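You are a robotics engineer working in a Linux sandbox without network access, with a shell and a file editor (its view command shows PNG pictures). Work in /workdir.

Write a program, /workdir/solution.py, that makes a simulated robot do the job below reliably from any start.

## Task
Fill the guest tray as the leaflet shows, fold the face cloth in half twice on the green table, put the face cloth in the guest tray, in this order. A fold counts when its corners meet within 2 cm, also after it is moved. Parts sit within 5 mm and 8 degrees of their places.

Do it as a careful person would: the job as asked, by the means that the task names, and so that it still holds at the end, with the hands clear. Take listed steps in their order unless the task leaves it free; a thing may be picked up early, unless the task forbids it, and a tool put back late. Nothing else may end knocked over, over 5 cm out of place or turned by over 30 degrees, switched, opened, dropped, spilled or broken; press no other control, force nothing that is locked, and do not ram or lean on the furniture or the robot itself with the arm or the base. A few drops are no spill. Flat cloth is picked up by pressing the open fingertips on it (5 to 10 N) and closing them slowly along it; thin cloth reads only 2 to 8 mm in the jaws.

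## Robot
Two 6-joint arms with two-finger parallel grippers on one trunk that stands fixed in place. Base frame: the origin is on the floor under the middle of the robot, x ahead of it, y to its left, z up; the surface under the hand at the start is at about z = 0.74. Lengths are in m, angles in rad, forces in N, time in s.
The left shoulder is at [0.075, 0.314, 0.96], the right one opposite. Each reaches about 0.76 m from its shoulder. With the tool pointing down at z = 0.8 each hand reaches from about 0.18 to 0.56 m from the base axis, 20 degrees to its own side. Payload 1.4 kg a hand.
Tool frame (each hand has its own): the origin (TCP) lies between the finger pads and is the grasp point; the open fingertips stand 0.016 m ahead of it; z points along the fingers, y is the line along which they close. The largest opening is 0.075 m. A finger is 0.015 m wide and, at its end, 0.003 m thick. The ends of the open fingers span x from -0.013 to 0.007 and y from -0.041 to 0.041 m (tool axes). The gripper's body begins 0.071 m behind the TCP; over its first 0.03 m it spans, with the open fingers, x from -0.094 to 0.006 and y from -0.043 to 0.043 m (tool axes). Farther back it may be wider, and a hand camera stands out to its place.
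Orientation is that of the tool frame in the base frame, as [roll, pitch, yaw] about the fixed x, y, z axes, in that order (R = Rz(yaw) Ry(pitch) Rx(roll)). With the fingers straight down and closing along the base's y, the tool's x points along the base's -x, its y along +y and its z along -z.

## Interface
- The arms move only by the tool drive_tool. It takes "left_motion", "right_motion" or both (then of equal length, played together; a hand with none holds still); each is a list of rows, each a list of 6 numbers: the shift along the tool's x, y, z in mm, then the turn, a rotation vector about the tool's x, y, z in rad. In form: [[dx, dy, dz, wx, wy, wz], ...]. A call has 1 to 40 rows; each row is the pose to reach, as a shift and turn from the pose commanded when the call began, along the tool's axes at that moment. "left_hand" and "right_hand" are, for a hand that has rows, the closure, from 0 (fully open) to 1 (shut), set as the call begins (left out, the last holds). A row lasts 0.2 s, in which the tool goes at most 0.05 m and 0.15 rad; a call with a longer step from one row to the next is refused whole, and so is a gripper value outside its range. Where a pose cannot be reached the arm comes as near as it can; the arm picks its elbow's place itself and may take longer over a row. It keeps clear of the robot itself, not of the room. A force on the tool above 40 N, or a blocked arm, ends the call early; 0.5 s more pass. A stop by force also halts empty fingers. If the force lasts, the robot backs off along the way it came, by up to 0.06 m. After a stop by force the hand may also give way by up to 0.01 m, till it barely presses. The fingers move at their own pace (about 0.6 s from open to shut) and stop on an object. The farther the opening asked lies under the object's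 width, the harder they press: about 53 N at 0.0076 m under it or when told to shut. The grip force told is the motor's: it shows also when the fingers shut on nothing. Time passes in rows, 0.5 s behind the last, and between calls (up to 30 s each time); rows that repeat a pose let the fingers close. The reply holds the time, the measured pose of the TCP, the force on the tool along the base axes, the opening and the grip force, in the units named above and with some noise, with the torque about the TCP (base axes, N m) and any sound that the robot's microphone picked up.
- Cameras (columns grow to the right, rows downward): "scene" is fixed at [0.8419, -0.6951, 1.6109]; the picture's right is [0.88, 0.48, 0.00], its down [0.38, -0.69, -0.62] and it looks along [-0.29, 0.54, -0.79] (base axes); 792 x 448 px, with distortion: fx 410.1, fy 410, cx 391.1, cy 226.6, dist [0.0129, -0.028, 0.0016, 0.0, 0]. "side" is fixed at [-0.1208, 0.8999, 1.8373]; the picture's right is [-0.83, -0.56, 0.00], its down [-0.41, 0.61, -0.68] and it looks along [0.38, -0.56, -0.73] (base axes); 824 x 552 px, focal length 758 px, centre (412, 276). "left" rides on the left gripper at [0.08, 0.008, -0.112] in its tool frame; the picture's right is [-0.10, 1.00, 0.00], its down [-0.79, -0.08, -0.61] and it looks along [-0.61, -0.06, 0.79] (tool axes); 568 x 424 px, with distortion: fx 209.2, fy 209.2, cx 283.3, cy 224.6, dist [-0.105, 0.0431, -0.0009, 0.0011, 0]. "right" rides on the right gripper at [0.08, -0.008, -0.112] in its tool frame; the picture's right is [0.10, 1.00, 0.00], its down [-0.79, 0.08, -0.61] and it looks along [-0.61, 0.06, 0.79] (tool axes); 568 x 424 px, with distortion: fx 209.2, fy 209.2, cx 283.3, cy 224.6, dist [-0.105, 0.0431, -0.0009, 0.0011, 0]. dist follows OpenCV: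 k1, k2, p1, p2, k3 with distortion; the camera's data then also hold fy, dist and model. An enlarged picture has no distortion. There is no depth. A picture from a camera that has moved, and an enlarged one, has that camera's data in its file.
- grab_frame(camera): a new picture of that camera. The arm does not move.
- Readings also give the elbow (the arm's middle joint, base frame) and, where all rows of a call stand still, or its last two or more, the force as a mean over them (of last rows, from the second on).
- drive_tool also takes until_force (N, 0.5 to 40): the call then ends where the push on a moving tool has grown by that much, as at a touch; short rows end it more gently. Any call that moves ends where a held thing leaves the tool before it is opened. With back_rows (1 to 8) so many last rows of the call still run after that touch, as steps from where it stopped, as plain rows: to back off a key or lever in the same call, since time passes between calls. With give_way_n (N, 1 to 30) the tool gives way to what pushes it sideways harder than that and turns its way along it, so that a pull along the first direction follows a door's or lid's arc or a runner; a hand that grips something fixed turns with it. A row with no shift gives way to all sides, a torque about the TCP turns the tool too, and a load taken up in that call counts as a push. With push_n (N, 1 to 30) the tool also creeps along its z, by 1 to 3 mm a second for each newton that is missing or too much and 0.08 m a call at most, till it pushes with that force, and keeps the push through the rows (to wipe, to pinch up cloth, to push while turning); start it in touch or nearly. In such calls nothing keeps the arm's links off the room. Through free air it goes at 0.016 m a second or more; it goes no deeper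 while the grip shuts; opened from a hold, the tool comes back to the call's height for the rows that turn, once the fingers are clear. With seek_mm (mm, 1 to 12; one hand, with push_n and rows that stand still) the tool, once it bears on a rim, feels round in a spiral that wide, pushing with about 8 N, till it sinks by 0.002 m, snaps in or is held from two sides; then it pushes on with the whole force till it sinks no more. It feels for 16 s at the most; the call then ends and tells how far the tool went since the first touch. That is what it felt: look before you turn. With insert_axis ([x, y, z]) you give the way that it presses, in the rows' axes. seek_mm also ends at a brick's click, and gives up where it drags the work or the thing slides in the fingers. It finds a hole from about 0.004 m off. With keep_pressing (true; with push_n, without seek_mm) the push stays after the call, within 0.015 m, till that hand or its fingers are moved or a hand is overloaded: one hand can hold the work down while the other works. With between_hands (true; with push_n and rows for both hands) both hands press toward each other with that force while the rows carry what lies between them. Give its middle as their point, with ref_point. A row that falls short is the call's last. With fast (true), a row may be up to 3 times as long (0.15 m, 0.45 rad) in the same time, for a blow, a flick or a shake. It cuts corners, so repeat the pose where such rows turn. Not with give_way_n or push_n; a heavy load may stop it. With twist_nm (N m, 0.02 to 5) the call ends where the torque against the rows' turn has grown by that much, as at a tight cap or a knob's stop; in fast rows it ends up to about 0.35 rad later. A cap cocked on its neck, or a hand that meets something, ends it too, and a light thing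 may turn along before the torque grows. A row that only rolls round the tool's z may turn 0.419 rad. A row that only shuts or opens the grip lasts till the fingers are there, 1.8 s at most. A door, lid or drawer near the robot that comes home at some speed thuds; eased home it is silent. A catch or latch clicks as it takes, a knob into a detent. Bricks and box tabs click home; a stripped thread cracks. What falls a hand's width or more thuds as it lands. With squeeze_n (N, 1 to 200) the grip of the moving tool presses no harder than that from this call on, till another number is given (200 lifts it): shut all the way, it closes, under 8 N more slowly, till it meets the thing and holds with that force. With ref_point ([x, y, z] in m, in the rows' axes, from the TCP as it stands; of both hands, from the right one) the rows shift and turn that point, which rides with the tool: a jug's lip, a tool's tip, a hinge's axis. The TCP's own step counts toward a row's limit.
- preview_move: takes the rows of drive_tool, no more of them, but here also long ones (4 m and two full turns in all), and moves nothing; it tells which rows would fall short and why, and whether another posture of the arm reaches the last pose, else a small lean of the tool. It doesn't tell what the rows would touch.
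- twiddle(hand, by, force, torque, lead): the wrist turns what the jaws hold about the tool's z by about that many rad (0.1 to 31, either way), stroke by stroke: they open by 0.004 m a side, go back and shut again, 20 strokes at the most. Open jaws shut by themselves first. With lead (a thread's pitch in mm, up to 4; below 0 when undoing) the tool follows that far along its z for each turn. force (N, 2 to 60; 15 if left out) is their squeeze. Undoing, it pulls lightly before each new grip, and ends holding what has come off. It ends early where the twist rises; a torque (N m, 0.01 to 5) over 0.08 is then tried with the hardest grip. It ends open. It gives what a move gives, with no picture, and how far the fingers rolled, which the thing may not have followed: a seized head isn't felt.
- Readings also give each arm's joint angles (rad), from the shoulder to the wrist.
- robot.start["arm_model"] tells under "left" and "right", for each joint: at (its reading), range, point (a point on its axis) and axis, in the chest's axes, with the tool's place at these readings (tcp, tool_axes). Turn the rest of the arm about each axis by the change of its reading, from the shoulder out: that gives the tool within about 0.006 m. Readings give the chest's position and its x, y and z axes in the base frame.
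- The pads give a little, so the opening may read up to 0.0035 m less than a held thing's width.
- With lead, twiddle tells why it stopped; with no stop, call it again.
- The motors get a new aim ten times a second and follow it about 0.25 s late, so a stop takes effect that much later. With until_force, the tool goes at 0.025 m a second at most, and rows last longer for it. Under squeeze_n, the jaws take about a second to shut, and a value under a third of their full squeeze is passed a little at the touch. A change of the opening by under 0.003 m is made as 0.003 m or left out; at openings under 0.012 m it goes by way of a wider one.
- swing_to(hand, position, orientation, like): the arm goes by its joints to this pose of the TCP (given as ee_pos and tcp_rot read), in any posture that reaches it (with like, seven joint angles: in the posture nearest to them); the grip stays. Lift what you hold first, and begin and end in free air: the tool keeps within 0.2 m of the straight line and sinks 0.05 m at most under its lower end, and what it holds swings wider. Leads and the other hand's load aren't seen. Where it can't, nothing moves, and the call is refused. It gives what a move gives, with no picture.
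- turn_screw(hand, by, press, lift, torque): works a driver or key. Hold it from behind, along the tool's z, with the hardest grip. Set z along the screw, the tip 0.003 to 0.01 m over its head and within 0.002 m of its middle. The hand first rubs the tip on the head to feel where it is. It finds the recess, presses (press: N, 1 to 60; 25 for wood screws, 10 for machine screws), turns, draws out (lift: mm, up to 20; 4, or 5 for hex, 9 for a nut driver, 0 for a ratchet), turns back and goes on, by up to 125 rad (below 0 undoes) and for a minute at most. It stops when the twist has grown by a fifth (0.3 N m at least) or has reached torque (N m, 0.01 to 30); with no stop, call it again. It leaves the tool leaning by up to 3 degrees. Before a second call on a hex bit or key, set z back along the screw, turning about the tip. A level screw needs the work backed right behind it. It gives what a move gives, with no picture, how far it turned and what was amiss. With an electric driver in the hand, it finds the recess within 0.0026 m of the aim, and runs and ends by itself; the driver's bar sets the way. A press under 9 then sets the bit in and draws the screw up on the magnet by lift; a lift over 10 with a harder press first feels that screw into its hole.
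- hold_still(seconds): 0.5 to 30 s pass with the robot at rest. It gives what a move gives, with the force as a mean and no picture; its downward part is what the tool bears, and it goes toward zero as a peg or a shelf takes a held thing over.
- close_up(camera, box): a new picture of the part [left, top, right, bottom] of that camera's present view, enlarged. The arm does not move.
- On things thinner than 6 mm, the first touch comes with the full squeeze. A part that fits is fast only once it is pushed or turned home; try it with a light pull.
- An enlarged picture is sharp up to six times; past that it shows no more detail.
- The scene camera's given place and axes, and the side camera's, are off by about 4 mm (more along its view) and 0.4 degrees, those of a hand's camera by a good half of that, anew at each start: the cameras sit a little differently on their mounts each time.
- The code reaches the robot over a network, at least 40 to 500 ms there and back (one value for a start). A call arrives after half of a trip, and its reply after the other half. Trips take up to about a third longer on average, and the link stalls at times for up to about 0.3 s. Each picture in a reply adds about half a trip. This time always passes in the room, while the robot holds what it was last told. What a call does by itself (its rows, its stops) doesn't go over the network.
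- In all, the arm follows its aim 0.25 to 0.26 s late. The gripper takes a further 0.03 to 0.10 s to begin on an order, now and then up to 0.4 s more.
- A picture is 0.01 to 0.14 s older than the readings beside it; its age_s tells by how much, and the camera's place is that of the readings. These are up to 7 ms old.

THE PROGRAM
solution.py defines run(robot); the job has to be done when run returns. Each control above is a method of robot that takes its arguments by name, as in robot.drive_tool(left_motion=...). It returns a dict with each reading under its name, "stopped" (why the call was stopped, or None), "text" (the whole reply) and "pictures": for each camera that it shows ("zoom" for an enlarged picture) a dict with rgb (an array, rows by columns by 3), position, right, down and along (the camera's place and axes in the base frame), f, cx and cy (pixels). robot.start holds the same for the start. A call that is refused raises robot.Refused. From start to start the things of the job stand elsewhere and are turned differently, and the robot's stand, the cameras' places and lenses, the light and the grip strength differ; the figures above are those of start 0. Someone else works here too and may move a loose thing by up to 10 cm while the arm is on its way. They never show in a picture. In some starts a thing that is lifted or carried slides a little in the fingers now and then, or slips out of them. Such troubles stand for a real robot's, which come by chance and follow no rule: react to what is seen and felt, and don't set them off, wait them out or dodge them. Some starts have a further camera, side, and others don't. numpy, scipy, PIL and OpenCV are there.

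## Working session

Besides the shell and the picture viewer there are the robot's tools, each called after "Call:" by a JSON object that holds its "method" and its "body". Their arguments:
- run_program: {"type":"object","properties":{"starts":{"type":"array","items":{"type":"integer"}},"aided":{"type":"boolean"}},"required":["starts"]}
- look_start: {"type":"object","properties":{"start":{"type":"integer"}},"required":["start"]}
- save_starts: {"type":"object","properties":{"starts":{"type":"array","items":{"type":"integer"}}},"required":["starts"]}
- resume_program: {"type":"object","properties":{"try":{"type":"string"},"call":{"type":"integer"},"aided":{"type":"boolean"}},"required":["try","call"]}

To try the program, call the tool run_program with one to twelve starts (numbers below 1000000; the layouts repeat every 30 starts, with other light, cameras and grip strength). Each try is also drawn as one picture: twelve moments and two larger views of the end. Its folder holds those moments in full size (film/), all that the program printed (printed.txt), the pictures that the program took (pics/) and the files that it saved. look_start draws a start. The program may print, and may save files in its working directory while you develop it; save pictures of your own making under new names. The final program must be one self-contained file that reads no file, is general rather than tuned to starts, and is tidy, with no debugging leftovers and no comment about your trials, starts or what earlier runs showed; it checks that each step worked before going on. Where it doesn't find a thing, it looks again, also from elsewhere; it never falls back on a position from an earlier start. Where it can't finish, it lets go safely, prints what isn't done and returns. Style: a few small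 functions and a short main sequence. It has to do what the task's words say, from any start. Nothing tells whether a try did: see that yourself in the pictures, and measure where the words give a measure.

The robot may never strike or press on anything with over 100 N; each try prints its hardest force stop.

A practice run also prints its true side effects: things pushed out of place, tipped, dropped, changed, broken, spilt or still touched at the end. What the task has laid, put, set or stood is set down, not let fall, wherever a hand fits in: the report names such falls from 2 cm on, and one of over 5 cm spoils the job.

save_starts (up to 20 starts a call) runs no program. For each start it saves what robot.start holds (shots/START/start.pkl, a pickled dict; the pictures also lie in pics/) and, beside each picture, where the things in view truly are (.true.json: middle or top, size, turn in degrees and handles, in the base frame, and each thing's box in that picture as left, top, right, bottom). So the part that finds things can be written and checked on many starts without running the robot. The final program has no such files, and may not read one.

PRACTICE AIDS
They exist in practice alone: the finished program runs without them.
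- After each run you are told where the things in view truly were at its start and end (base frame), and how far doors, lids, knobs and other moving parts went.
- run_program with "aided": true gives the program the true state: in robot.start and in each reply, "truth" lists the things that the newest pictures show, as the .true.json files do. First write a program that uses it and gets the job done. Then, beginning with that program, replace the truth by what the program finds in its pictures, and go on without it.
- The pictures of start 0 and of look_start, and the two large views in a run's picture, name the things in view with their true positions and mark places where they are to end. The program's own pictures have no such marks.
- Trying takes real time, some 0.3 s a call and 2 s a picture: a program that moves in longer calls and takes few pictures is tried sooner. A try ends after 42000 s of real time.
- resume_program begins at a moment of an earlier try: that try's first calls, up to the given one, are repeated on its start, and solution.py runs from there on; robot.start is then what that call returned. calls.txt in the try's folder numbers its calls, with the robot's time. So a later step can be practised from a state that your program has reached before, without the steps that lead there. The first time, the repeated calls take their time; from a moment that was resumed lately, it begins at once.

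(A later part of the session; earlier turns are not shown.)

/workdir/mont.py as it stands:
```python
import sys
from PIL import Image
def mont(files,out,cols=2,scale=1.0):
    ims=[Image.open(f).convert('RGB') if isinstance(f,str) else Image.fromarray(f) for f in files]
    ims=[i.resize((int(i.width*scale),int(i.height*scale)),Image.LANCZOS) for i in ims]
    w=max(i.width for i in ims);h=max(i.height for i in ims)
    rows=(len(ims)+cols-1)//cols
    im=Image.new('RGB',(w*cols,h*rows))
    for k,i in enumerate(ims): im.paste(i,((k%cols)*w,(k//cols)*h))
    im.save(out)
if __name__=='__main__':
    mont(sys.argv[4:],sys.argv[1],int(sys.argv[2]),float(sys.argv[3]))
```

View /workdir/v/a.png

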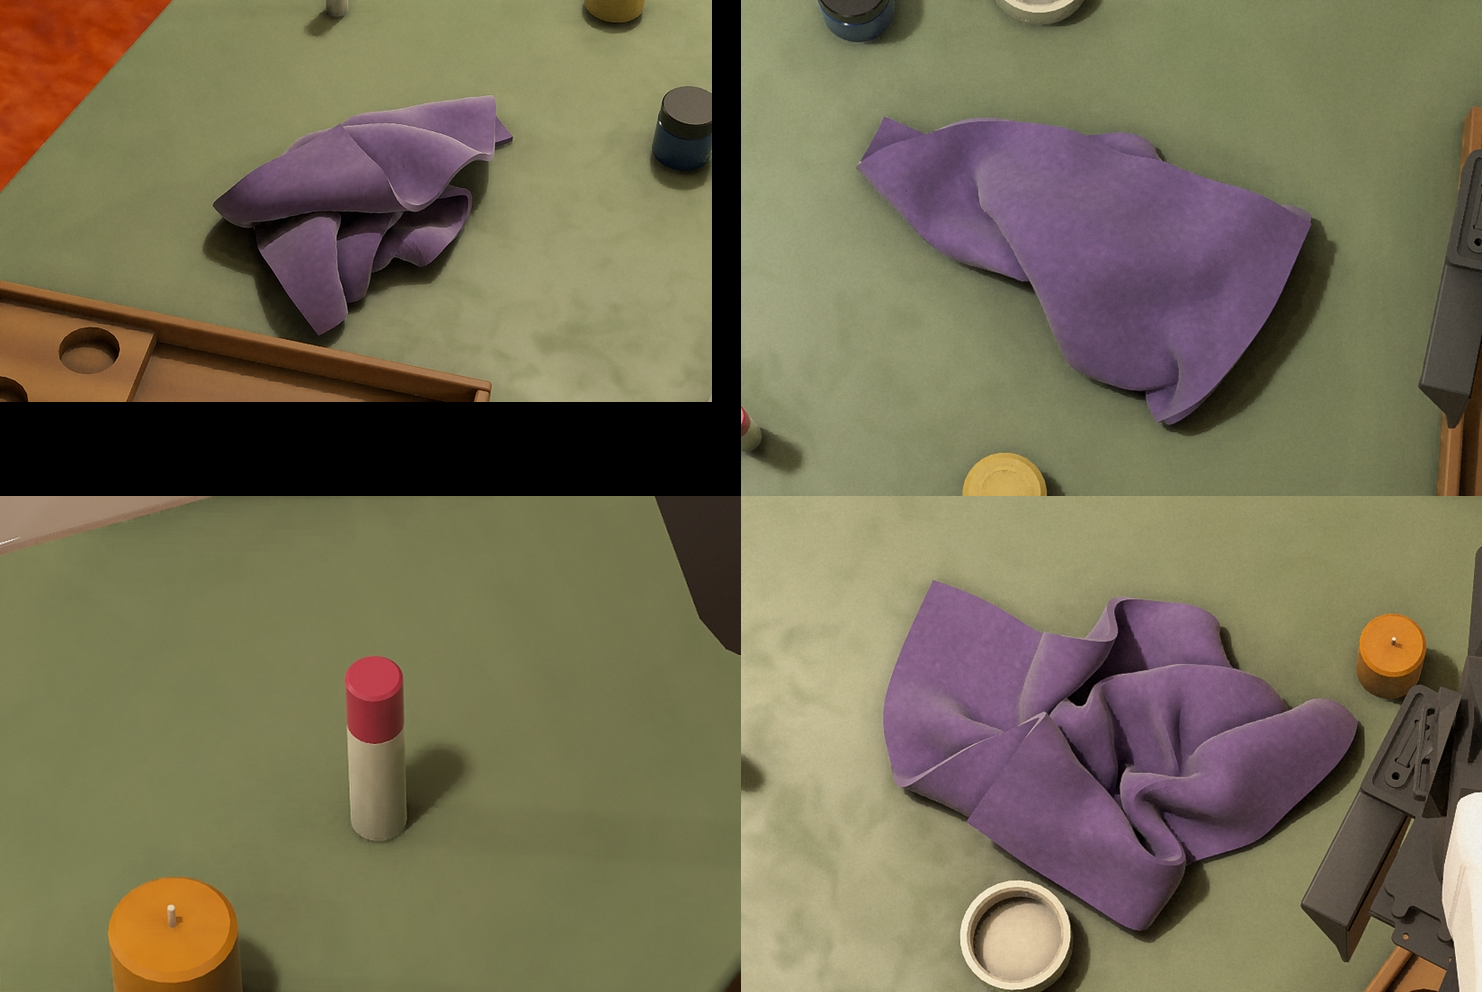

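View /workdir/runs/003_start0/film.png

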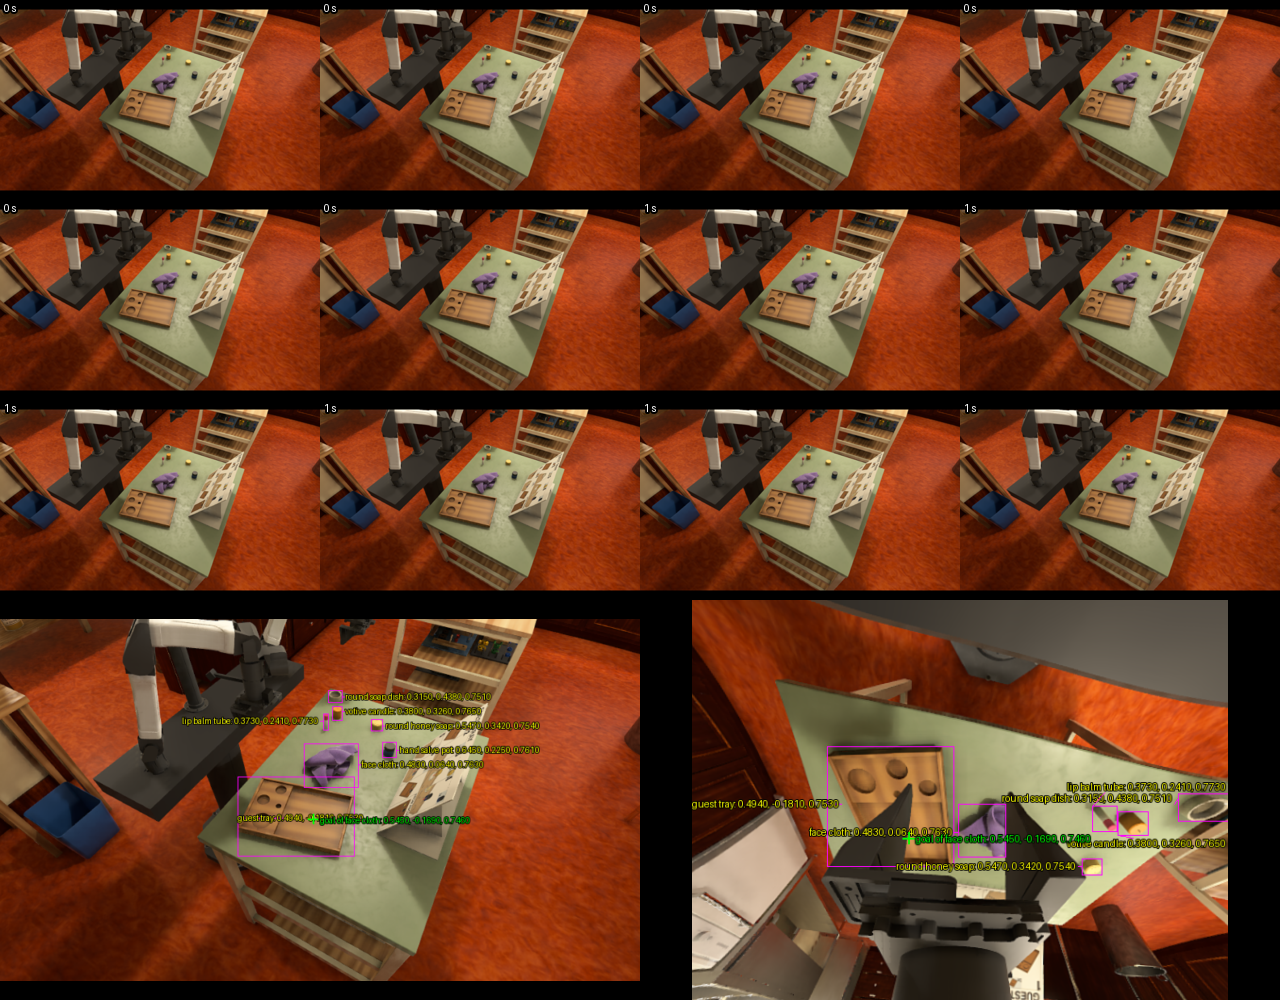

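```bash
cd /workdir
python3 - <<'E'
import pickle,numpy as np
from scipy.spatial.transform import Rotation as Rot
np.set_printoptions(precision=4,suppress=True)
for s in (0,5):
  d=pickle.load(open(f'shots/{s}/start.pkl','rb'))
  for side in ('left','right'):
    m=d['arm_model'][side]
    q=np.array([0,0,0,np.pi/2,0,np.pi/2,0])
    T=np.eye(4)
    for i in range(7):
        a=np.array(m['axis'][i]);p=np.array(m['point'][i])
        print(i,T[:3,:3]@p+T[:3,3],T[:3,:3]@a)
        if i==2: continue
        R=Rot.from_rotvec(a/np.linalg.norm(a)*(q[i]-m['at'][i])).as_matrix()
        S=np.eye(4);S[:3,:3]=R;S[:3,3]=p-R@p
        T=T@S
    print(T[:3,:3]@m['tcp']+T[:3,3]); print(T[:3,:3]@np.array(m['tool_axes']).T)
E
cat > solution.py <<'E'
import numpy as np, time, pickle
def run(robot):
    def T(name,**k):
        t=time.time()
        try:
            o=getattr(robot,name)(**k)
        except robot.Refused as e:
            print(name,'REFUSED',e); return
        print('---',name,round(time.time()-t,2),'s',list(o['pictures']),o['stopped'],'truth' in o)
        print('\n'.join(l for l in o['text'].split('\n') if not l.startswith(('right','chest'))))
        return o
    T('drive_tool',left_motion=[[0,0,0,0,0,0]])
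    T('drive_tool',left_motion=[[-10*i,-20*i,0,0,0,0] for i in range(1,11)])
    T('hold_still',seconds=2)
    T('preview_move',left_motion=[[-100,0,0,0,0,0],[-400,0,0,0,0,0]])
    T('preview_move',left_motion=[[0,0,0,0,0,0]])
    T('swing_to',hand='left',position=[0.45,0.45,0.9],orientation=[np.pi,0,np.pi])
    T('grab_frame',camera='left')
    T('drive_tool',left_motion=[[0,0,20*i,0,0,0] for i in range(1,7)],left_hand=1)
    T('drive_tool',left_motion=[[0,0,3*i,0,0,0] for i in range(1,17)],until_force=5)
    T('drive_tool',left_motion=[[0,0,0,0,0,0]]*3)
    T('drive_tool',left_motion=[[0,0,-20,0,0,0]]*3)
E
```

```text
0 [ 0.06    0.3    -0.0409] [ 0.  0. -1.]
1 [0.08   0.2999 0.    ] [-0.  1.  0.]
2 [0.08   0.2999 0.    ] [0. 0. 0.]
3 [0.08  0.3   0.264] [-0.  1. -0.]
4 [0.325 0.3   0.324] [-0.  1.  0.]
5 [0.399  0.3    0.3635] [0.     0.0001 1.    ]
6 [0.4343 0.3    0.3239] [-1.  0.  0.]
[0.5653 0.3    0.2799]
[[-0.  0.  1.]
 [ 0.  1. -0.]
 [-1.  0. -0.]]
0 [ 0.06   -0.3    -0.0409] [0. 0. 1.]
1 [ 0.08 -0.3   0.  ] [-0.  1.  0.]
2 [ 0.08 -0.3   0.  ] [0. 0. 0.]
3 [ 0.08  -0.3    0.264] [-0.  1. -0.]
4 [ 0.325  -0.3     0.3241] [-0.  1.  0.]
5 [ 0.3991 -0.3     0.3635] [ 0.0001  0.     -1.    ]
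6 [ 0.4343 -0.3     0.3241] [1.     0.     0.0002]
[ 0.5654 -0.3     0.28  ]
[[ 0.0001 -0.      1.    ]
 [ 0.0001  1.      0.    ]
 [-1.      0.0001  0.0002]]
0 [ 0.06    0.3    -0.0409] [ 0.  0. -1.]
1 [0.0801 0.3    0.    ] [0.0001 1.     0.    ]
2 [0.0801 0.3    0.    ] [0. 0. 0.]
3 [0.08  0.3   0.264] [ 0.0001  1.     -0.    ]
4 [0.325  0.2999 0.324 ] [ 0.0001  1.     -0.    ]
5 [0.399  0.3    0.3635] [0.     0.0001 1.    ]
6 [0.4343 0.3    0.3241] [-1.      0.0002  0.    ]
[0.5653 0.2999 0.28  ]
[[-0.0001  0.0002  1.    ]
 [-0.0001  1.     -0.0002]
 [-1.     -0.     -0.    ]]
0 [ 0.06   -0.3    -0.0409] [0. 0. 1.]
1 [ 0.0799 -0.3     0.    ] [-0.  1.  0.]
2 [ 0.0799 -0.3     0.    ] [0. 0. 0.]
3 [ 0.08   -0.2999  0.264 ] [-0.  1.  0.]
4 [ 0.325  -0.2999  0.324 ] [-0.  1.  0.]
5 [ 0.3989 -0.3     0.3635] [ 0.0002  0.     -1.    ]
6 [ 0.4343 -0.3     0.3241] [1.     0.0001 0.0001]
[ 0.5653 -0.3     0.2801]
[[ 0.0002 -0.0001  1.    ]
 [ 0.0001  1.      0.0001]
 [-1.      0.0001  0.0001]]
```

Call:
{"method": "run_program", "body": {"starts": [0], "aided": true}}

```text
start 0: the program ran to its end; ended at 16 s after 11 calls; force stops 0; side effects: none; picture: runs/004_start0/film.png
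truly, at the start (base frame, m): guest tray middle [0.494, -0.181, 0.753], turned 104.0 degrees; round soap dish middle [0.315, 0.438, 0.751], turned 122.0 degrees; round honey soap middle [0.547, 0.342, 0.754], turned -68.0 degrees; hand salve pot middle [0.645, 0.225, 0.761], turned -125.0 degrees; votive candle middle [0.38, 0.326, 0.765], turned -129.0 degrees; lip balm tube middle [0.373, 0.241, 0.773], turned -109.0 degrees; face cloth middle [0.483, 0.064, 0.763], its own corners [[0.505, 0.058, 0.743], [0.509, -0.043, 0.747], [0.458, 0.081, 0.798], [0.541, 0.178, 0.743]], 24% lying open; green table top [0.61, 0.05, 0.74], turned -90.0 degrees; guest tray top [0.545, -0.169, 0.746], turned 104.0 degrees
truly, at the end (base frame, m): guest tray middle [0.494, -0.181, 0.753], turned 104.0 degrees; round soap dish middle [0.315, 0.438, 0.751], turned 122.0 degrees; round honey soap middle [0.547, 0.342, 0.754], turned -68.0 degrees; hand salve pot middle [0.645, 0.225, 0.761], turned -125.0 degrees; votive candle middle [0.38, 0.326, 0.765], turned -129.0 degrees; lip balm tube middle [0.373, 0.241, 0.773], turned -109.0 degrees; face cloth middle [0.483, 0.064, 0.763], its own corners [[0.505, 0.058, 0.743], [0.509, -0.043, 0.747], [0.458, 0.081, 0.798], [0.541, 0.178, 0.743]], 24% lying open; green table top [0.61, 0.05, 0.74], turned -90.0 degrees; guest tray top [0.545, -0.169, 0.746], turned 104.0 degrees; cheese press leaflet middle [0.69, 0.309, 0.533], turned 0.0 degrees
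.029 m and 0.0 rad; no clear posture reaches the last pose from here)
--- preview_move 0.11 s [] None True
every row is in reach
--- swing_to 0.73 s [] None True
t: 7.5
left_ee_pos: [0.4443, 0.4489, 0.8971]
left_tcp_rot: [-3.14, -0.014, -3.1]
left_wrist_force: [-5.2, -1.4, -1.3]
left_torque: [-0.02, -0.04, 0.05]
left_finger_gap: 0.075
left_gripper_force: 0.0
left_joint angles: [-0.337, 0.777, 0.0, 1.079, 1.3, 1.573, -0.297]
left_elbow: [0.2538, 0.368, 1.1481]
--- grab_frame 0.67 s ['left'] None True
taken
--- drive_tool 1.07 s [] None True
t: 9.6
left_ee_pos: [0.4516, 0.4532, 0.7918]
left_tcp_rot: [3.137, 0.009, -3.124]
left_wrist_force: [-0.6, 1.3, 1.0]
left_torque: [-0.01, 0.06, 0.03]
left_finger_gap: 0.0
left_gripper_force: 40.4
left_joint angles: [-0.339, 0.892, 0.0, 1.3, 0.942, 1.573, -0.321]
left_elbow: [0.2721, 0.3752, 1.1261]
left joints allow a turn about the tool's z of: [1.745, -2.443]
--- drive_tool 2.4 s [] stopped in row 16 (left hand): the force on the tool changed by as much as was asked; the commanded pose now lies on the row's line, as far along as the tool got True
t: 13.9
left_ee_pos: [0.4556, 0.4552, 0.7565]
left_tcp_rot: [3.131, 0.026, -3.121]
left_wrist_force: [0.0, -0.1, 3.1]
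left_torque: [-0.02, -0.01, -0.02]
left_finger_gap: 0.0
left_gripper_force: 40.5
left_joint angles: [-0.34, 0.955, 0.0, 1.33, 0.831, 1.573, -0.321]
left_elbow: [0.282, 0.3792, 1.1132]
left joints allow a turn about the tool's z of: [1.745, -2.443]
stopped in row 16 (left hand): the force on the tool changed by as much as was asked; the commanded pose now lies on the row's line, as far along as the tool got
--- drive_tool 1.08 s [] None True
t: 15.2
left_ee_pos: [0.4556, 0.4552, 0.7566]
left_tcp_rot: [3.131, 0.026, -3.121]
left_wrist_force: [0.3, 0.2, 3.8]
left_mean force: [0.59, -0.39, 3.49]
left_torque: [0.02, 0.01, -0.01]
left_finger_gap: 0.0
left_gripper_force: 41.2
left_joint angles: [-0.34, 0.955, 0.0, 1.33, 0.831, 1.573, -0.321]
left_elbow: [0.282, 0.3792, 1.1132]
left joints allow a turn about the tool's z of: [1.745, -2.443]
--- drive_tool 0.77 s [] None True
t: 16.4
left_ee_pos: [0.4485, 0.4526, 0.7594]
left_tcp_rot: [3.14, -0.005, -3.123]
left_wrist_force: [0.2, -0.6, -1.2]
left_mean force: [0.26, 0.02, -1.59]
left_torque: [0.03, -0.02, 0.0]
left_finger_gap: 0.0
left_gripper_force: 40.8
left_joint angles: [-0.34, 0.951, 0.0, 1.328, 0.866, 1.573, -0.319]
left_elbow: [0.281, 0.3779, 1.113]
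left joints allow a turn about the tool's z of: [1.745, -2.443]
```

```bash
cd /workdir; cat $(ls -d runs/* | tail -1)/printed.txt | grep -v -e elbow -e gripper_force
```

```text
--- drive_tool 0.51 s [] None True
t: 0.8
left_ee_pos: [0.2952, 0.5573, 0.9595]
left_tcp_rot: [3.127, 0.007, -3.126]
left_wrist_force: [-0.4, 0.5, 0.2]
left_mean force: [-0.46, -0.05, 0.04]
left_torque: [0.0, 0.01, -0.03]
left_finger_gap: 0.075
left_joint angles: [-0.742, 0.407, 0.0, 1.414, 1.306, 1.578, -0.728]
left joints allow a turn about the tool's z of: [1.222, -2.967]
--- drive_tool 1.51 s [] None True
t: 3.4
left_ee_pos: [0.398, 0.3588, 0.9603]
left_tcp_rot: [3.136, 0.025, 3.135]
left_wrist_force: [-3.4, -0.6, -2.3]
left_torque: [0.03, -0.03, -0.06]
left_finger_gap: 0.075
left_joint angles: [-0.152, 0.422, 0.0, 1.386, 1.309, 1.573, -0.159]
left joints allow a turn about the tool's z of: [1.92, -2.269]
--- hold_still 1.41 s [] None True
t: 6.0
left_ee_pos: [0.3962, 0.3577, 0.9606]
left_tcp_rot: [3.138, 0.019, -3.136]
left_wrist_force: [-4.7, -0.3, -2.4]
left_mean force: [-4.22, -0.24, -1.66]
left_torque: [-0.03, -0.03, -0.01]
left_finger_gap: 0.075
left_joint angles: [-0.15, 0.422, 0.0, 1.386, 1.314, 1.573, -0.145]
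--- preview_move 0.5 s [] None True
left hand would fall short: row 1, 2 (row 1: joint 4 at its end (1 is at the shoulder); short by 0.029 m and 0.0 rad; no clear posture reaches the last pose from here)
--- preview_move 0.11 s [] None True
every row is in reach
--- swing_to 0.73 s [] None True
t: 7.5
left_ee_pos: [0.4443, 0.4489, 0.8971]
left_tcp_rot: [-3.14, -0.014, -3.1]
left_wrist_force: [-5.2, -1.4, -1.3]
left_torque: [-0.02, -0.04, 0.05]
left_finger_gap: 0.075
left_joint angles: [-0.337, 0.777, 0.0, 1.079, 1.3, 1.573, -0.297]
--- grab_frame 0.67 s ['left'] None True
taken
--- drive_tool 1.07 s [] None True
t: 9.6
left_ee_pos: [0.4516, 0.4532, 0.7918]
left_tcp_rot: [3.137, 0.009, -3.124]
left_wrist_force: [-0.6, 1.3, 1.0]
left_torque: [-0.01, 0.06, 0.03]
left_finger_gap: 0.0
left_joint angles: [-0.339, 0.892, 0.0, 1.3, 0.942, 1.573, -0.321]
left joints allow a turn about the tool's z of: [1.745, -2.443]
--- drive_tool 2.4 s [] stopped in row 16 (left hand): the force on the tool changed by as much as was asked; the commanded pose now lies on the row's line, as far along as the tool got True
t: 13.9
left_ee_pos: [0.4556, 0.4552, 0.7565]
left_tcp_rot: [3.131, 0.026, -3.121]
left_wrist_force: [0.0, -0.1, 3.1]
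left_torque: [-0.02, -0.01, -0.02]
left_finger_gap: 0.0
left_joint angles: [-0.34, 0.955, 0.0, 1.33, 0.831, 1.573, -0.321]
left joints allow a turn about the tool's z of: [1.745, -2.443]
stopped in row 16 (left hand): the force on the tool changed by as much as was asked; the commanded pose now lies on the row's line, as far along as the tool got
--- drive_tool 1.08 s [] None True
t: 15.2
left_ee_pos: [0.4556, 0.4552, 0.7566]
left_tcp_rot: [3.131, 0.026, -3.121]
left_wrist_force: [0.3, 0.2, 3.8]
left_mean force: [0.59, -0.39, 3.49]
left_torque: [0.02, 0.01, -0.01]
left_finger_gap: 0.0
left_joint angles: [-0.34, 0.955, 0.0, 1.33, 0.831, 1.573, -0.321]
left joints allow a turn about the tool's z of: [1.745, -2.443]
--- drive_tool 0.77 s [] None True
t: 16.4
left_ee_pos: [0.4485, 0.4526, 0.7594]
left_tcp_rot: [3.14, -0.005, -3.123]
left_wrist_force: [0.2, -0.6, -1.2]
left_mean force: [0.26, 0.02, -1.59]
left_torque: [0.03, -0.02, 0.0]
left_finger_gap: 0.0
left_joint angles: [-0.34, 0.951, 0.0, 1.328, 0.866, 1.573, -0.319]
left joints allow a turn about the tool's z of: [1.745, -2.443]
```

```bash
cd /workdir; mkdir -p src exp; cat > src/kin.py <<'E'
import cv2
import numpy as np
from scipy import ndimage, optimize
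from scipy.spatial.transform import Rotation, Slerp

# ---------------------------------------------------------------- kinematics

TABLE_Z = 0.74
SIDES = {"left": 1, "right": -1}
BASE_X, BASE_Y, SHOULDER_Z, SHOULDER_OUT = 0.06, 0.3, 0.96, 0.02
UPPER_ARM, FOREARM, FOREARM_BEND, WRIST = 0.264, np.hypot(0.245, 0.06), np.arctan2(0.06, 0.245), 0.074
WRIST_TO_TCP = np.array([0.044, 0.0, 0.1663])
TOOL_AT_REST = np.array([[0.0, 0, 1], [0, 1, 0], [-1, 0, 0]])
UP = np.array([0.0, 0.0, 1.0])


def turn(axis, angle):
    """Rotation matrix about the x (0), y (1) or z (2) axis."""
    i, j = (axis + 1) % 3, (axis + 2) % 3
    m = np.eye(3)
    m[i, i] = m[j, j] = np.cos(angle)
    m[j, i] = np.sin(angle)
    m[i, j] = -m[j, i]
    return m


def unit(v):
    v = np.asarray(v, float)
    return v / np.maximum(np.linalg.norm(v, axis=-1, keepdims=True), 1e-12)


def wrap(angle):
    return (angle + np.pi) % (2 * np.pi) - np.pi


def hand_axes(heading, lean=0.0, roll=0.0):
    """Tool axes: fingers down, leant towards the heading, then rolled about themselves."""
    return turn(2, heading) @ turn(1, np.pi - lean) @ turn(2, -roll)


def forward(side, q):
    """TCP position and tool axes for six joint angles."""
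    s = SIDES[side]
    a1, a2, a3 = q[1], q[1] + q[2] - FOREARM_BEND, q[1] + q[2] + q[3]
    out = SHOULDER_OUT + UPPER_ARM * np.sin(a1) + FOREARM * np.sin(a2) + WRIST * np.sin(a3)
    high = SHOULDER_Z + UPPER_ARM * np.cos(a1) + FOREARM * np.cos(a2) + WRIST * np.cos(a3)
    swivel = turn(2, -s * q[0])
    axes = swivel @ turn(1, a3 - np.pi / 2) @ turn(2, s * (q[4] - np.pi / 2)) @ turn(0, -s * q[5]) @ TOOL_AT_REST
    return np.array([BASE_X, s * BASE_Y, high]) + out * swivel[:, 0] + axes @ WRIST_TO_TCP, axes


def inverse(side, position, axes):
    """Six joint angles for a TCP pose, or None beyond the arm's length."""
    s = SIDES[side]
    w = position - axes @ WRIST_TO_TCP - [BASE_X, s * BASE_Y, SHOULDER_Z]
    swivel = np.arctan2(w[1], w[0])
    m = turn(2, -swivel) @ axes @ TOOL_AT_REST.T
    a3 = np.arctan2(-m[2, 0], m[0, 0]) + np.pi / 2
    out, high = np.hypot(w[0], w[1]) - SHOULDER_OUT - WRIST * np.sin(a3), w[2] - WRIST * np.cos(a3)
    cos_bend = (out ** 2 + high ** 2 - UPPER_ARM ** 2 - FOREARM ** 2) / (2 * UPPER_ARM * FOREARM)
    if abs(cos_bend) > 1:
        return None
    bend = np.arccos(cos_bend)
    a1 = np.arctan2(out, high) - np.arctan2(FOREARM * np.sin(bend), UPPER_ARM + FOREARM * np.cos(bend))
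    return np.array([-s * swivel, a1, bend + FOREARM_BEND, wrap(a3 - a1 - bend),
                     np.pi / 2 + s * np.arcsin(np.clip(m[1, 0], -1, 1)), -s * np.arctan2(-m[1, 2], m[1, 1])])


def jacobian(side, q):
    """Shift and turn of the TCP, in base axes, per radian of each joint."""
    p, axes = forward(side, q)
    columns = []
    for step in np.eye(6) * 1e-5:
        p2, axes2 = forward(side, q + step)
        d = axes2 @ axes.T
        columns.append(np.r_[p2 - p, d[2, 1], d[0, 2], d[1, 0]] / 1e-5)
    return np.array(columns).T
E
cat > exp/base.py <<'E'
import pickle, time
def joints(o,side): return np.delete(np.array(o[side+'_joint angles']),2)
class Dev:
    def __init__(s,robot):
        s.r=robot; s.o=robot.start; s.cmd={}; s.log=[]; s.qc={}
        for side in SIDES: s.sync(side)
    def sync(s,side):
        p=np.array(s.o[side+'_ee_pos']); e=s.o[side+'_tcp_rot']
        s.o=s.r.swing_to(hand=side,position=list(p),orientation=list(e))
        s.cmd[side]=(p,Rotation.from_euler('xyz',e).as_matrix()); s.qc[side]=inverse(side,*s.cmd[side])
    def play(s,Q,**k):
        for side,qs in Q.items():
            p0,R0=s.cmd[side]; rows=[]
            for q in qs:
                p,R=forward(side,q)
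                rows.append([*map(float,R0.T@(p-p0)*1000),*map(float,Rotation.from_matrix(R0.T@R).as_rotvec())])
            k[side+'_motion']=rows; s.cmd[side]=(p,R); s.qc[side]=qs[-1]
        s.o=s.r.drive_tool(**k)
        if s.o['stopped']: print('STOP',s.o['stopped'])
        s.log.append(dict(kind='move',Q=Q,o={a:b for a,b in s.o.items()}))
    def goq(s,G,n=None,**k):
        n=n or max(3,int(np.ceil(max(np.abs(q-s.qc[side]).max() for side,q in G.items())/0.065)))
        Q={side:[s.qc[side]+(q-s.qc[side])*(i+1)/n for i in range(n)] for side,q in G.items()}
        for a in range(0,n,40): s.play({side:v[a:a+40] for side,v in Q.items()},**k)
    def hold(s,t):
        s.o=s.r.hold_still(seconds=t); s.log.append(dict(kind='hold',Q={k:[v] for k,v in s.qc.items()},o=dict(s.o)))
    def pic(s,cam,box=None):
        o=s.r.grab_frame(camera=cam) if box is None else s.r.close_up(camera=cam,box=box)
        p=list(o['pictures'].values())[0]
        s.log.append(dict(kind='pic',cam=cam,p=p,o=dict(s.o),truth=o.get('truth'),qc=dict(s.qc))); return p
    def zoom(s,cam,c,r):
        p=s.r.start['pictures'][cam]
        X=np.array(c)-p['position']; d=X@p['along']; u=np.array([X@p['right'],X@p['down']])/d*p['f']+[p['cx'],p['cy']]; R=r*p['f']/d
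        h,w=p['rgb'].shape[:2]
        return s.pic(cam,[max(0,int(u[0]-R*1.3)),max(0,int(u[1]-R)),min(w,int(u[0]+R*1.3)),min(h,int(u[1]+R))])
    def save(s): pickle.dump(s.log,open('log.pkl','wb'))
E
cat > exp/e1.py <<'E'
def run(robot):
    D=Dev(robot); rng=np.random.default_rng(0)
    for i in range(14):
        G={}
        for side,s in SIDES.items():
            while True:
                a=s*rng.uniform(0,0.9); r=rng.uniform(0.25,0.5)
                q=inverse(side,np.array([0.06+r*np.cos(a),s*0.3+r*np.sin(a),rng.uniform(0.9,1.1)]),hand_axes(a+rng.uniform(-.4,.4),rng.uniform(0,0.9),rng.uniform(-.6,.6)))
                if q is not None and abs(q[3])<1.35 and q[2]>0.6: break
            G[side]=q
        D.goq(G); D.hold(0.5)
        if i%4==0: D.hold(3)
    for sg in (1,-1,1):
        for k in range(8):
            D.goq({s:D.qc[s]+sg*0.008 for s in SIDES},n=1)
    D.save()
E
python3 - <<'E'
exec(open('src/kin.py').read())
import pickle
np.set_printoptions(precision=4,suppress=True)
for s in (0,5):
  d=pickle.load(open(f'shots/{s}/start.pkl','rb'))
  for side in SIDES:
    q=np.delete(d['arm_model'][side]['at'],2); p,R=forward(side,q)
    print(p-d[side+'_ee_pos'],Rotation.from_matrix(R).as_euler('xyz')-d[side+'_tcp_rot'],inverse(side,p,R)-q)
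q=np.array([.3,.5,1.2,.4,1.0,-1.2]);print(inverse('left',*forward('left',q)),inverse('right',*forward('right',q)))
print(hand_axes(0,0.3))
E
cat src/kin.py exp/base.py exp/e1.py > solution.py
```

```text
[-0.0001 -0.0001  0.0001] [ 0.0003 -0.0006 -0.0004] [ 0.     -0.      0.      0.2402  0.      0.    ]
[ 0.0002  0.0002 -0.    ] [ 0.0007 -0.0005  0.0004] [-0.     -0.     -0.      0.2402  0.     -0.    ]
[-0.0001  0.0001  0.    ] [0.0006 0.0006 0.0002] [ 0.     -0.      0.      0.2402  0.      0.    ]
[-0.      0.      0.0001] [ 0.0002 -0.0003 -0.0005] [-0.      0.      0.      0.2402  0.     -0.    ]
[ 0.3     0.5     1.2     0.6402  1.     -1.2   ] [ 0.3     0.5     1.2     0.6402  1.     -1.2   ]
[[-0.9553  0.      0.2955]
 [ 0.      1.      0.    ]
 [-0.2955  0.     -0.9553]]
```

Call:
{"method": "run_program", "body": {"starts": [0,1,2], "aided": true}}

```text
start 0: the program crashed; ended at 2 s after 3 calls; force stops 0; side effects: none; picture: runs/005_start0/film.png
truly, at the start (base frame, m): guest tray middle [0.494, -0.181, 0.753], turned 104.0 degrees; round soap dish middle [0.315, 0.438, 0.751], turned 122.0 degrees; round honey soap middle [0.547, 0.342, 0.754], turned -68.0 degrees; hand salve pot middle [0.645, 0.225, 0.761], turned -125.0 degrees; votive candle middle [0.38, 0.326, 0.765], turned -129.0 degrees; lip balm tube middle [0.373, 0.241, 0.773], turned -109.0 degrees; face cloth middle [0.483, 0.064, 0.763], its own corners [[0.505, 0.058, 0.743], [0.509, -0.043, 0.747], [0.458, 0.081, 0.798], [0.541, 0.178, 0.743]], 24% lying open; green table top [0.61, 0.05, 0.74], turned -90.0 degrees; guest tray top [0.545, -0.169, 0.746], turned 104.0 degrees
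truly, at the end (base frame, m): guest tray middle [0.494, -0.181, 0.753], turned 104.0 degrees; round soap dish middle [0.315, 0.438, 0.751], turned 122.0 degrees; round honey soap middle [0.547, 0.342, 0.754], turned -68.0 degrees; hand salve pot middle [0.645, 0.225, 0.761], turned -125.0 degrees; votive candle middle [0.38, 0.326, 0.765], turned -129.0 degrees; lip balm tube middle [0.373, 0.241, 0.773], turned -109.0 degrees; face cloth middle [0.483, 0.064, 0.763], its own corners [[0.505, 0.058, 0.743], [0.509, -0.043, 0.747], [0.458, 0.081, 0.798], [0.541, 0.178, 0.743]], 24% lying open; green table top [0.61, 0.05, 0.74], turned -90.0 degrees; guest tray top [0.545, -0.169, 0.746], turned 104.0 degrees
Traceback (most recent call last):
  File "solution.py", line 124, in run
    D.goq(G); D.hold(0.5)
    ~~~~~^^^
  File "solution.py", line 101, in goq
    for a in range(0,n,40): s.play({side:v[a:a+40] for side,v in Q.items()},**k)
                            ~~~~~~^^^^^^^^^^^^^^^^^^^^^^^^^^^^^^^^^^^^^^^^^^^^^^
  File "solution.py", line 95, in play
    s.o=s.r.drive_tool(**k)
        ~~~~~~~~~~~~~~^^^^^
Refused: row 1 steps farther than a row can; nothing moved

start 1: the program crashed; ended at 2 s after 3 calls; force stops 0; side effects: none; picture: runs/005_start1/film.png
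truly, at the start (base frame, m): guest tray middle [0.424, -0.289, 0.753], turned -80.0 degrees; round soap dish middle [0.579, 0.086, 0.751], turned -13.0 degrees; round honey soap middle [0.298, 0.025, 0.754], turned -94.0 degrees; hand salve pot middle [0.536, 0.176, 0.761], turned 9.0 degrees; votive candle middle [0.723, 0.288, 0.765], turned -126.0 degrees; lip balm tube middle [0.294, 0.165, 0.773], turned -80.0 degrees; face cloth middle [0.439, 0.009, 0.761], its own corners [[0.457, 0.0, 0.743], [0.485, -0.09, 0.751], [0.476, -0.089, 0.771], [0.479, 0.144, 0.743]], 26% lying open; green table top [0.56, -0.05, 0.74], turned -90.0 degrees; guest tray top [0.373, -0.298, 0.746], turned -80.0 degrees; guest tray leaflet middle [0.754, -0.163, 0.873], turned -94.0 degrees
truly, at the end (base frame, m): guest tray middle [0.424, -0.289, 0.753], turned -80.0 degrees; round soap dish middle [0.579, 0.086, 0.751], turned -13.0 degrees; round honey soap middle [0.298, 0.025, 0.754], turned -94.0 degrees; hand salve pot middle [0.536, 0.176, 0.761], turned 9.0 degrees; votive candle middle [0.723, 0.288, 0.765], turned -126.0 degrees; lip balm tube middle [0.294, 0.165, 0.773], turned -80.0 degrees; face cloth middle [0.439, 0.009, 0.761], its own corners [[0.457, 0.0, 0.743], [0.485, -0.09, 0.751], [0.476, -0.089, 0.771], [0.479, 0.144, 0.743]], 26% lying open; green table top [0.56, -0.05, 0.74], turned -90.0 degrees; guest tray top [0.373, -0.298, 0.746], turned -80.0 degrees; guest tray leaflet middle [0.754, -0.163, 0.873], turned -94.0 degrees
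Traceback (most recent call last):
  File "solution.py", line 124, in run
    D.goq(G); D.hold(0.5)
    ~~~~~^^^
  File "solution.py", line 101, in goq
    for a in range(0,n,40): s.play({side:v[a:a+40] for side,v in Q.items()},**k)
                            ~~~~~~^^^^^^^^^^^^^^^^^^^^^^^^^^^^^^^^^^^^^^^^^^^^^^
  File "solution.py", line 95, in play
    s.o=s.r.drive_tool(**k)
        ~~~~~~~~~~~~~~^^^^^
Refused: row 1 steps farther than a row can; nothing moved

start 2: the program crashed; ended at 2 s after 3 calls; force stops 0; side effects: none; picture: runs/005_start2/film.png
truly, at the start (base frame, m): guest tray middle [0.522, -0.146, 0.753], turned 103.0 degrees; round soap dish middle [0.659, 0.436, 0.751], turned 175.0 degrees; round honey soap middle [0.313, 0.382, 0.754], turned 87.0 degrees; hand salve pot middle [0.537, 0.484, 0.761], turned 3.0 degrees; votive candle middle [0.368, 0.18, 0.765], turned 54.0 degrees; lip balm tube middle [0.462, 0.41, 0.773], turned -51.0 degrees; face cloth middle [0.516, 0.185, 0.763], its own corners [[0.541, 0.176, 0.743], [0.511, 0.074, 0.749], [0.559, 0.18, 0.791], [0.593, 0.284, 0.743]], 23% lying open; green table top [0.61, 0.1, 0.74], turned -90.0 degrees; guest tray top [0.572, -0.134, 0.746], turned 103.0 degrees
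truly, at the end (base frame, m): guest tray middle [0.522, -0.146, 0.753], turned 103.0 degrees; round soap dish middle [0.659, 0.436, 0.751], turned 175.0 degrees; round honey soap middle [0.313, 0.382, 0.754], turned 87.0 degrees; hand salve pot middle [0.537, 0.484, 0.761], turned 3.0 degrees; votive candle middle [0.368, 0.18, 0.765], turned 54.0 degrees; lip balm tube middle [0.462, 0.41, 0.773], turned -51.0 degrees; face cloth middle [0.516, 0.185, 0.763], its own corners [[0.541, 0.176, 0.743], [0.511, 0.074, 0.749], [0.559, 0.18, 0.791], [0.593, 0.284, 0.743]], 23% lying open; green table top [0.61, 0.1, 0.74], turned -90.0 degrees; guest tray top [0.572, -0.134, 0.746], turned 103.0 degrees
Traceback (most recent call last):
  File "solution.py", line 124, in run
    D.goq(G); D.hold(0.5)
    ~~~~~^^^
  File "solution.py", line 101, in goq
    for a in range(0,n,40): s.play({side:v[a:a+40] for side,v in Q.items()},**k)
                            ~~~~~~^^^^^^^^^^^^^^^^^^^^^^^^^^^^^^^^^^^^^^^^^^^^^^
  File "solution.py", line 95, in play
    s.o=s.r.drive_tool(**k)
        ~~~~~~~~~~~~~~^^^^^
Refused: row 1 steps farther than a row can; nothing moved
```

```bash
cd /workdir; sed -i 's/wrap(a3 - a1 - bend),/wrap(a3 - a1 - bend - FOREARM_BEND),/' src/kin.py; cat src/kin.py exp/base.py exp/e1.py > solution.py
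```

```text
(no output)
```

Call:
{"method": "run_program", "body": {"starts": [0,2], "aided": true}}

```text
start 0: the program ran to its end; ended at 106 s after 58 calls; force stops 0; side effects: none; picture: runs/006_start0/film.png
truly, at the start (base frame, m): guest tray middle [0.494, -0.181, 0.753], turned 104.0 degrees; round soap dish middle [0.315, 0.438, 0.751], turned 122.0 degrees; round honey soap middle [0.547, 0.342, 0.754], turned -68.0 degrees; hand salve pot middle [0.645, 0.225, 0.761], turned -125.0 degrees; votive candle middle [0.38, 0.326, 0.765], turned -129.0 degrees; lip balm tube middle [0.373, 0.241, 0.773], turned -109.0 degrees; face cloth middle [0.483, 0.064, 0.763], its own corners [[0.505, 0.058, 0.743], [0.509, -0.043, 0.747], [0.458, 0.081, 0.798], [0.541, 0.178, 0.743]], 24% lying open; green table top [0.61, 0.05, 0.74], turned -90.0 degrees; guest tray top [0.545, -0.169, 0.746], turned 104.0 degrees
truly, at the end (base frame, m): guest tray middle [0.494, -0.181, 0.753], turned 104.0 degrees; round soap dish middle [0.315, 0.438, 0.751], turned 122.0 degrees; round honey soap middle [0.547, 0.342, 0.754], turned -68.0 degrees; hand salve pot middle [0.645, 0.225, 0.761], turned -125.0 degrees; votive candle middle [0.38, 0.326, 0.765], turned -129.0 degrees; lip balm tube middle [0.373, 0.241, 0.773], turned -109.0 degrees; face cloth middle [0.483, 0.064, 0.763], its own corners [[0.505, 0.058, 0.743], [0.509, -0.043, 0.747], [0.458, 0.081, 0.798], [0.541, 0.178, 0.743]], 24% lying open; green table top [0.61, 0.05, 0.74], turned -90.0 degrees; guest tray top [0.545, -0.169, 0.746], turned 104.0 degrees

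start 2: the program ran to its end; ended at 105 s after 58 calls; force stops 0; side effects: none; picture: runs/006_start2/film.png
truly, at the start (base frame, m): guest tray middle [0.522, -0.146, 0.753], turned 103.0 degrees; round soap dish middle [0.659, 0.436, 0.751], turned 175.0 degrees; round honey soap middle [0.313, 0.382, 0.754], turned 87.0 degrees; hand salve pot middle [0.537, 0.484, 0.761], turned 3.0 degrees; votive candle middle [0.368, 0.18, 0.765], turned 54.0 degrees; lip balm tube middle [0.462, 0.41, 0.773], turned -51.0 degrees; face cloth middle [0.516, 0.185, 0.763], its own corners [[0.541, 0.176, 0.743], [0.511, 0.074, 0.749], [0.559, 0.18, 0.791], [0.593, 0.284, 0.743]], 23% lying open; green table top [0.61, 0.1, 0.74], turned -90.0 degrees; guest tray top [0.572, -0.134, 0.746], turned 103.0 degrees
truly, at the end (base frame, m): guest tray middle [0.522, -0.146, 0.753], turned 103.0 degrees; round soap dish middle [0.659, 0.436, 0.751], turned 175.0 degrees; round honey soap middle [0.313, 0.382, 0.754], turned 87.0 degrees; hand salve pot middle [0.537, 0.484, 0.761], turned 3.0 degrees; votive candle middle [0.368, 0.18, 0.765], turned 54.0 degrees; lip balm tube middle [0.462, 0.41, 0.773], turned -51.0 degrees; face cloth middle [0.516, 0.185, 0.763], its own corners [[0.541, 0.176, 0.743], [0.511, 0.074, 0.749], [0.559, 0.18, 0.791], [0.593, 0.284, 0.743]], 23% lying open; green table top [0.61, 0.1, 0.74], turned -90.0 degrees; guest tray top [0.572, -0.134, 0.746], turned 103.0 degrees
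```

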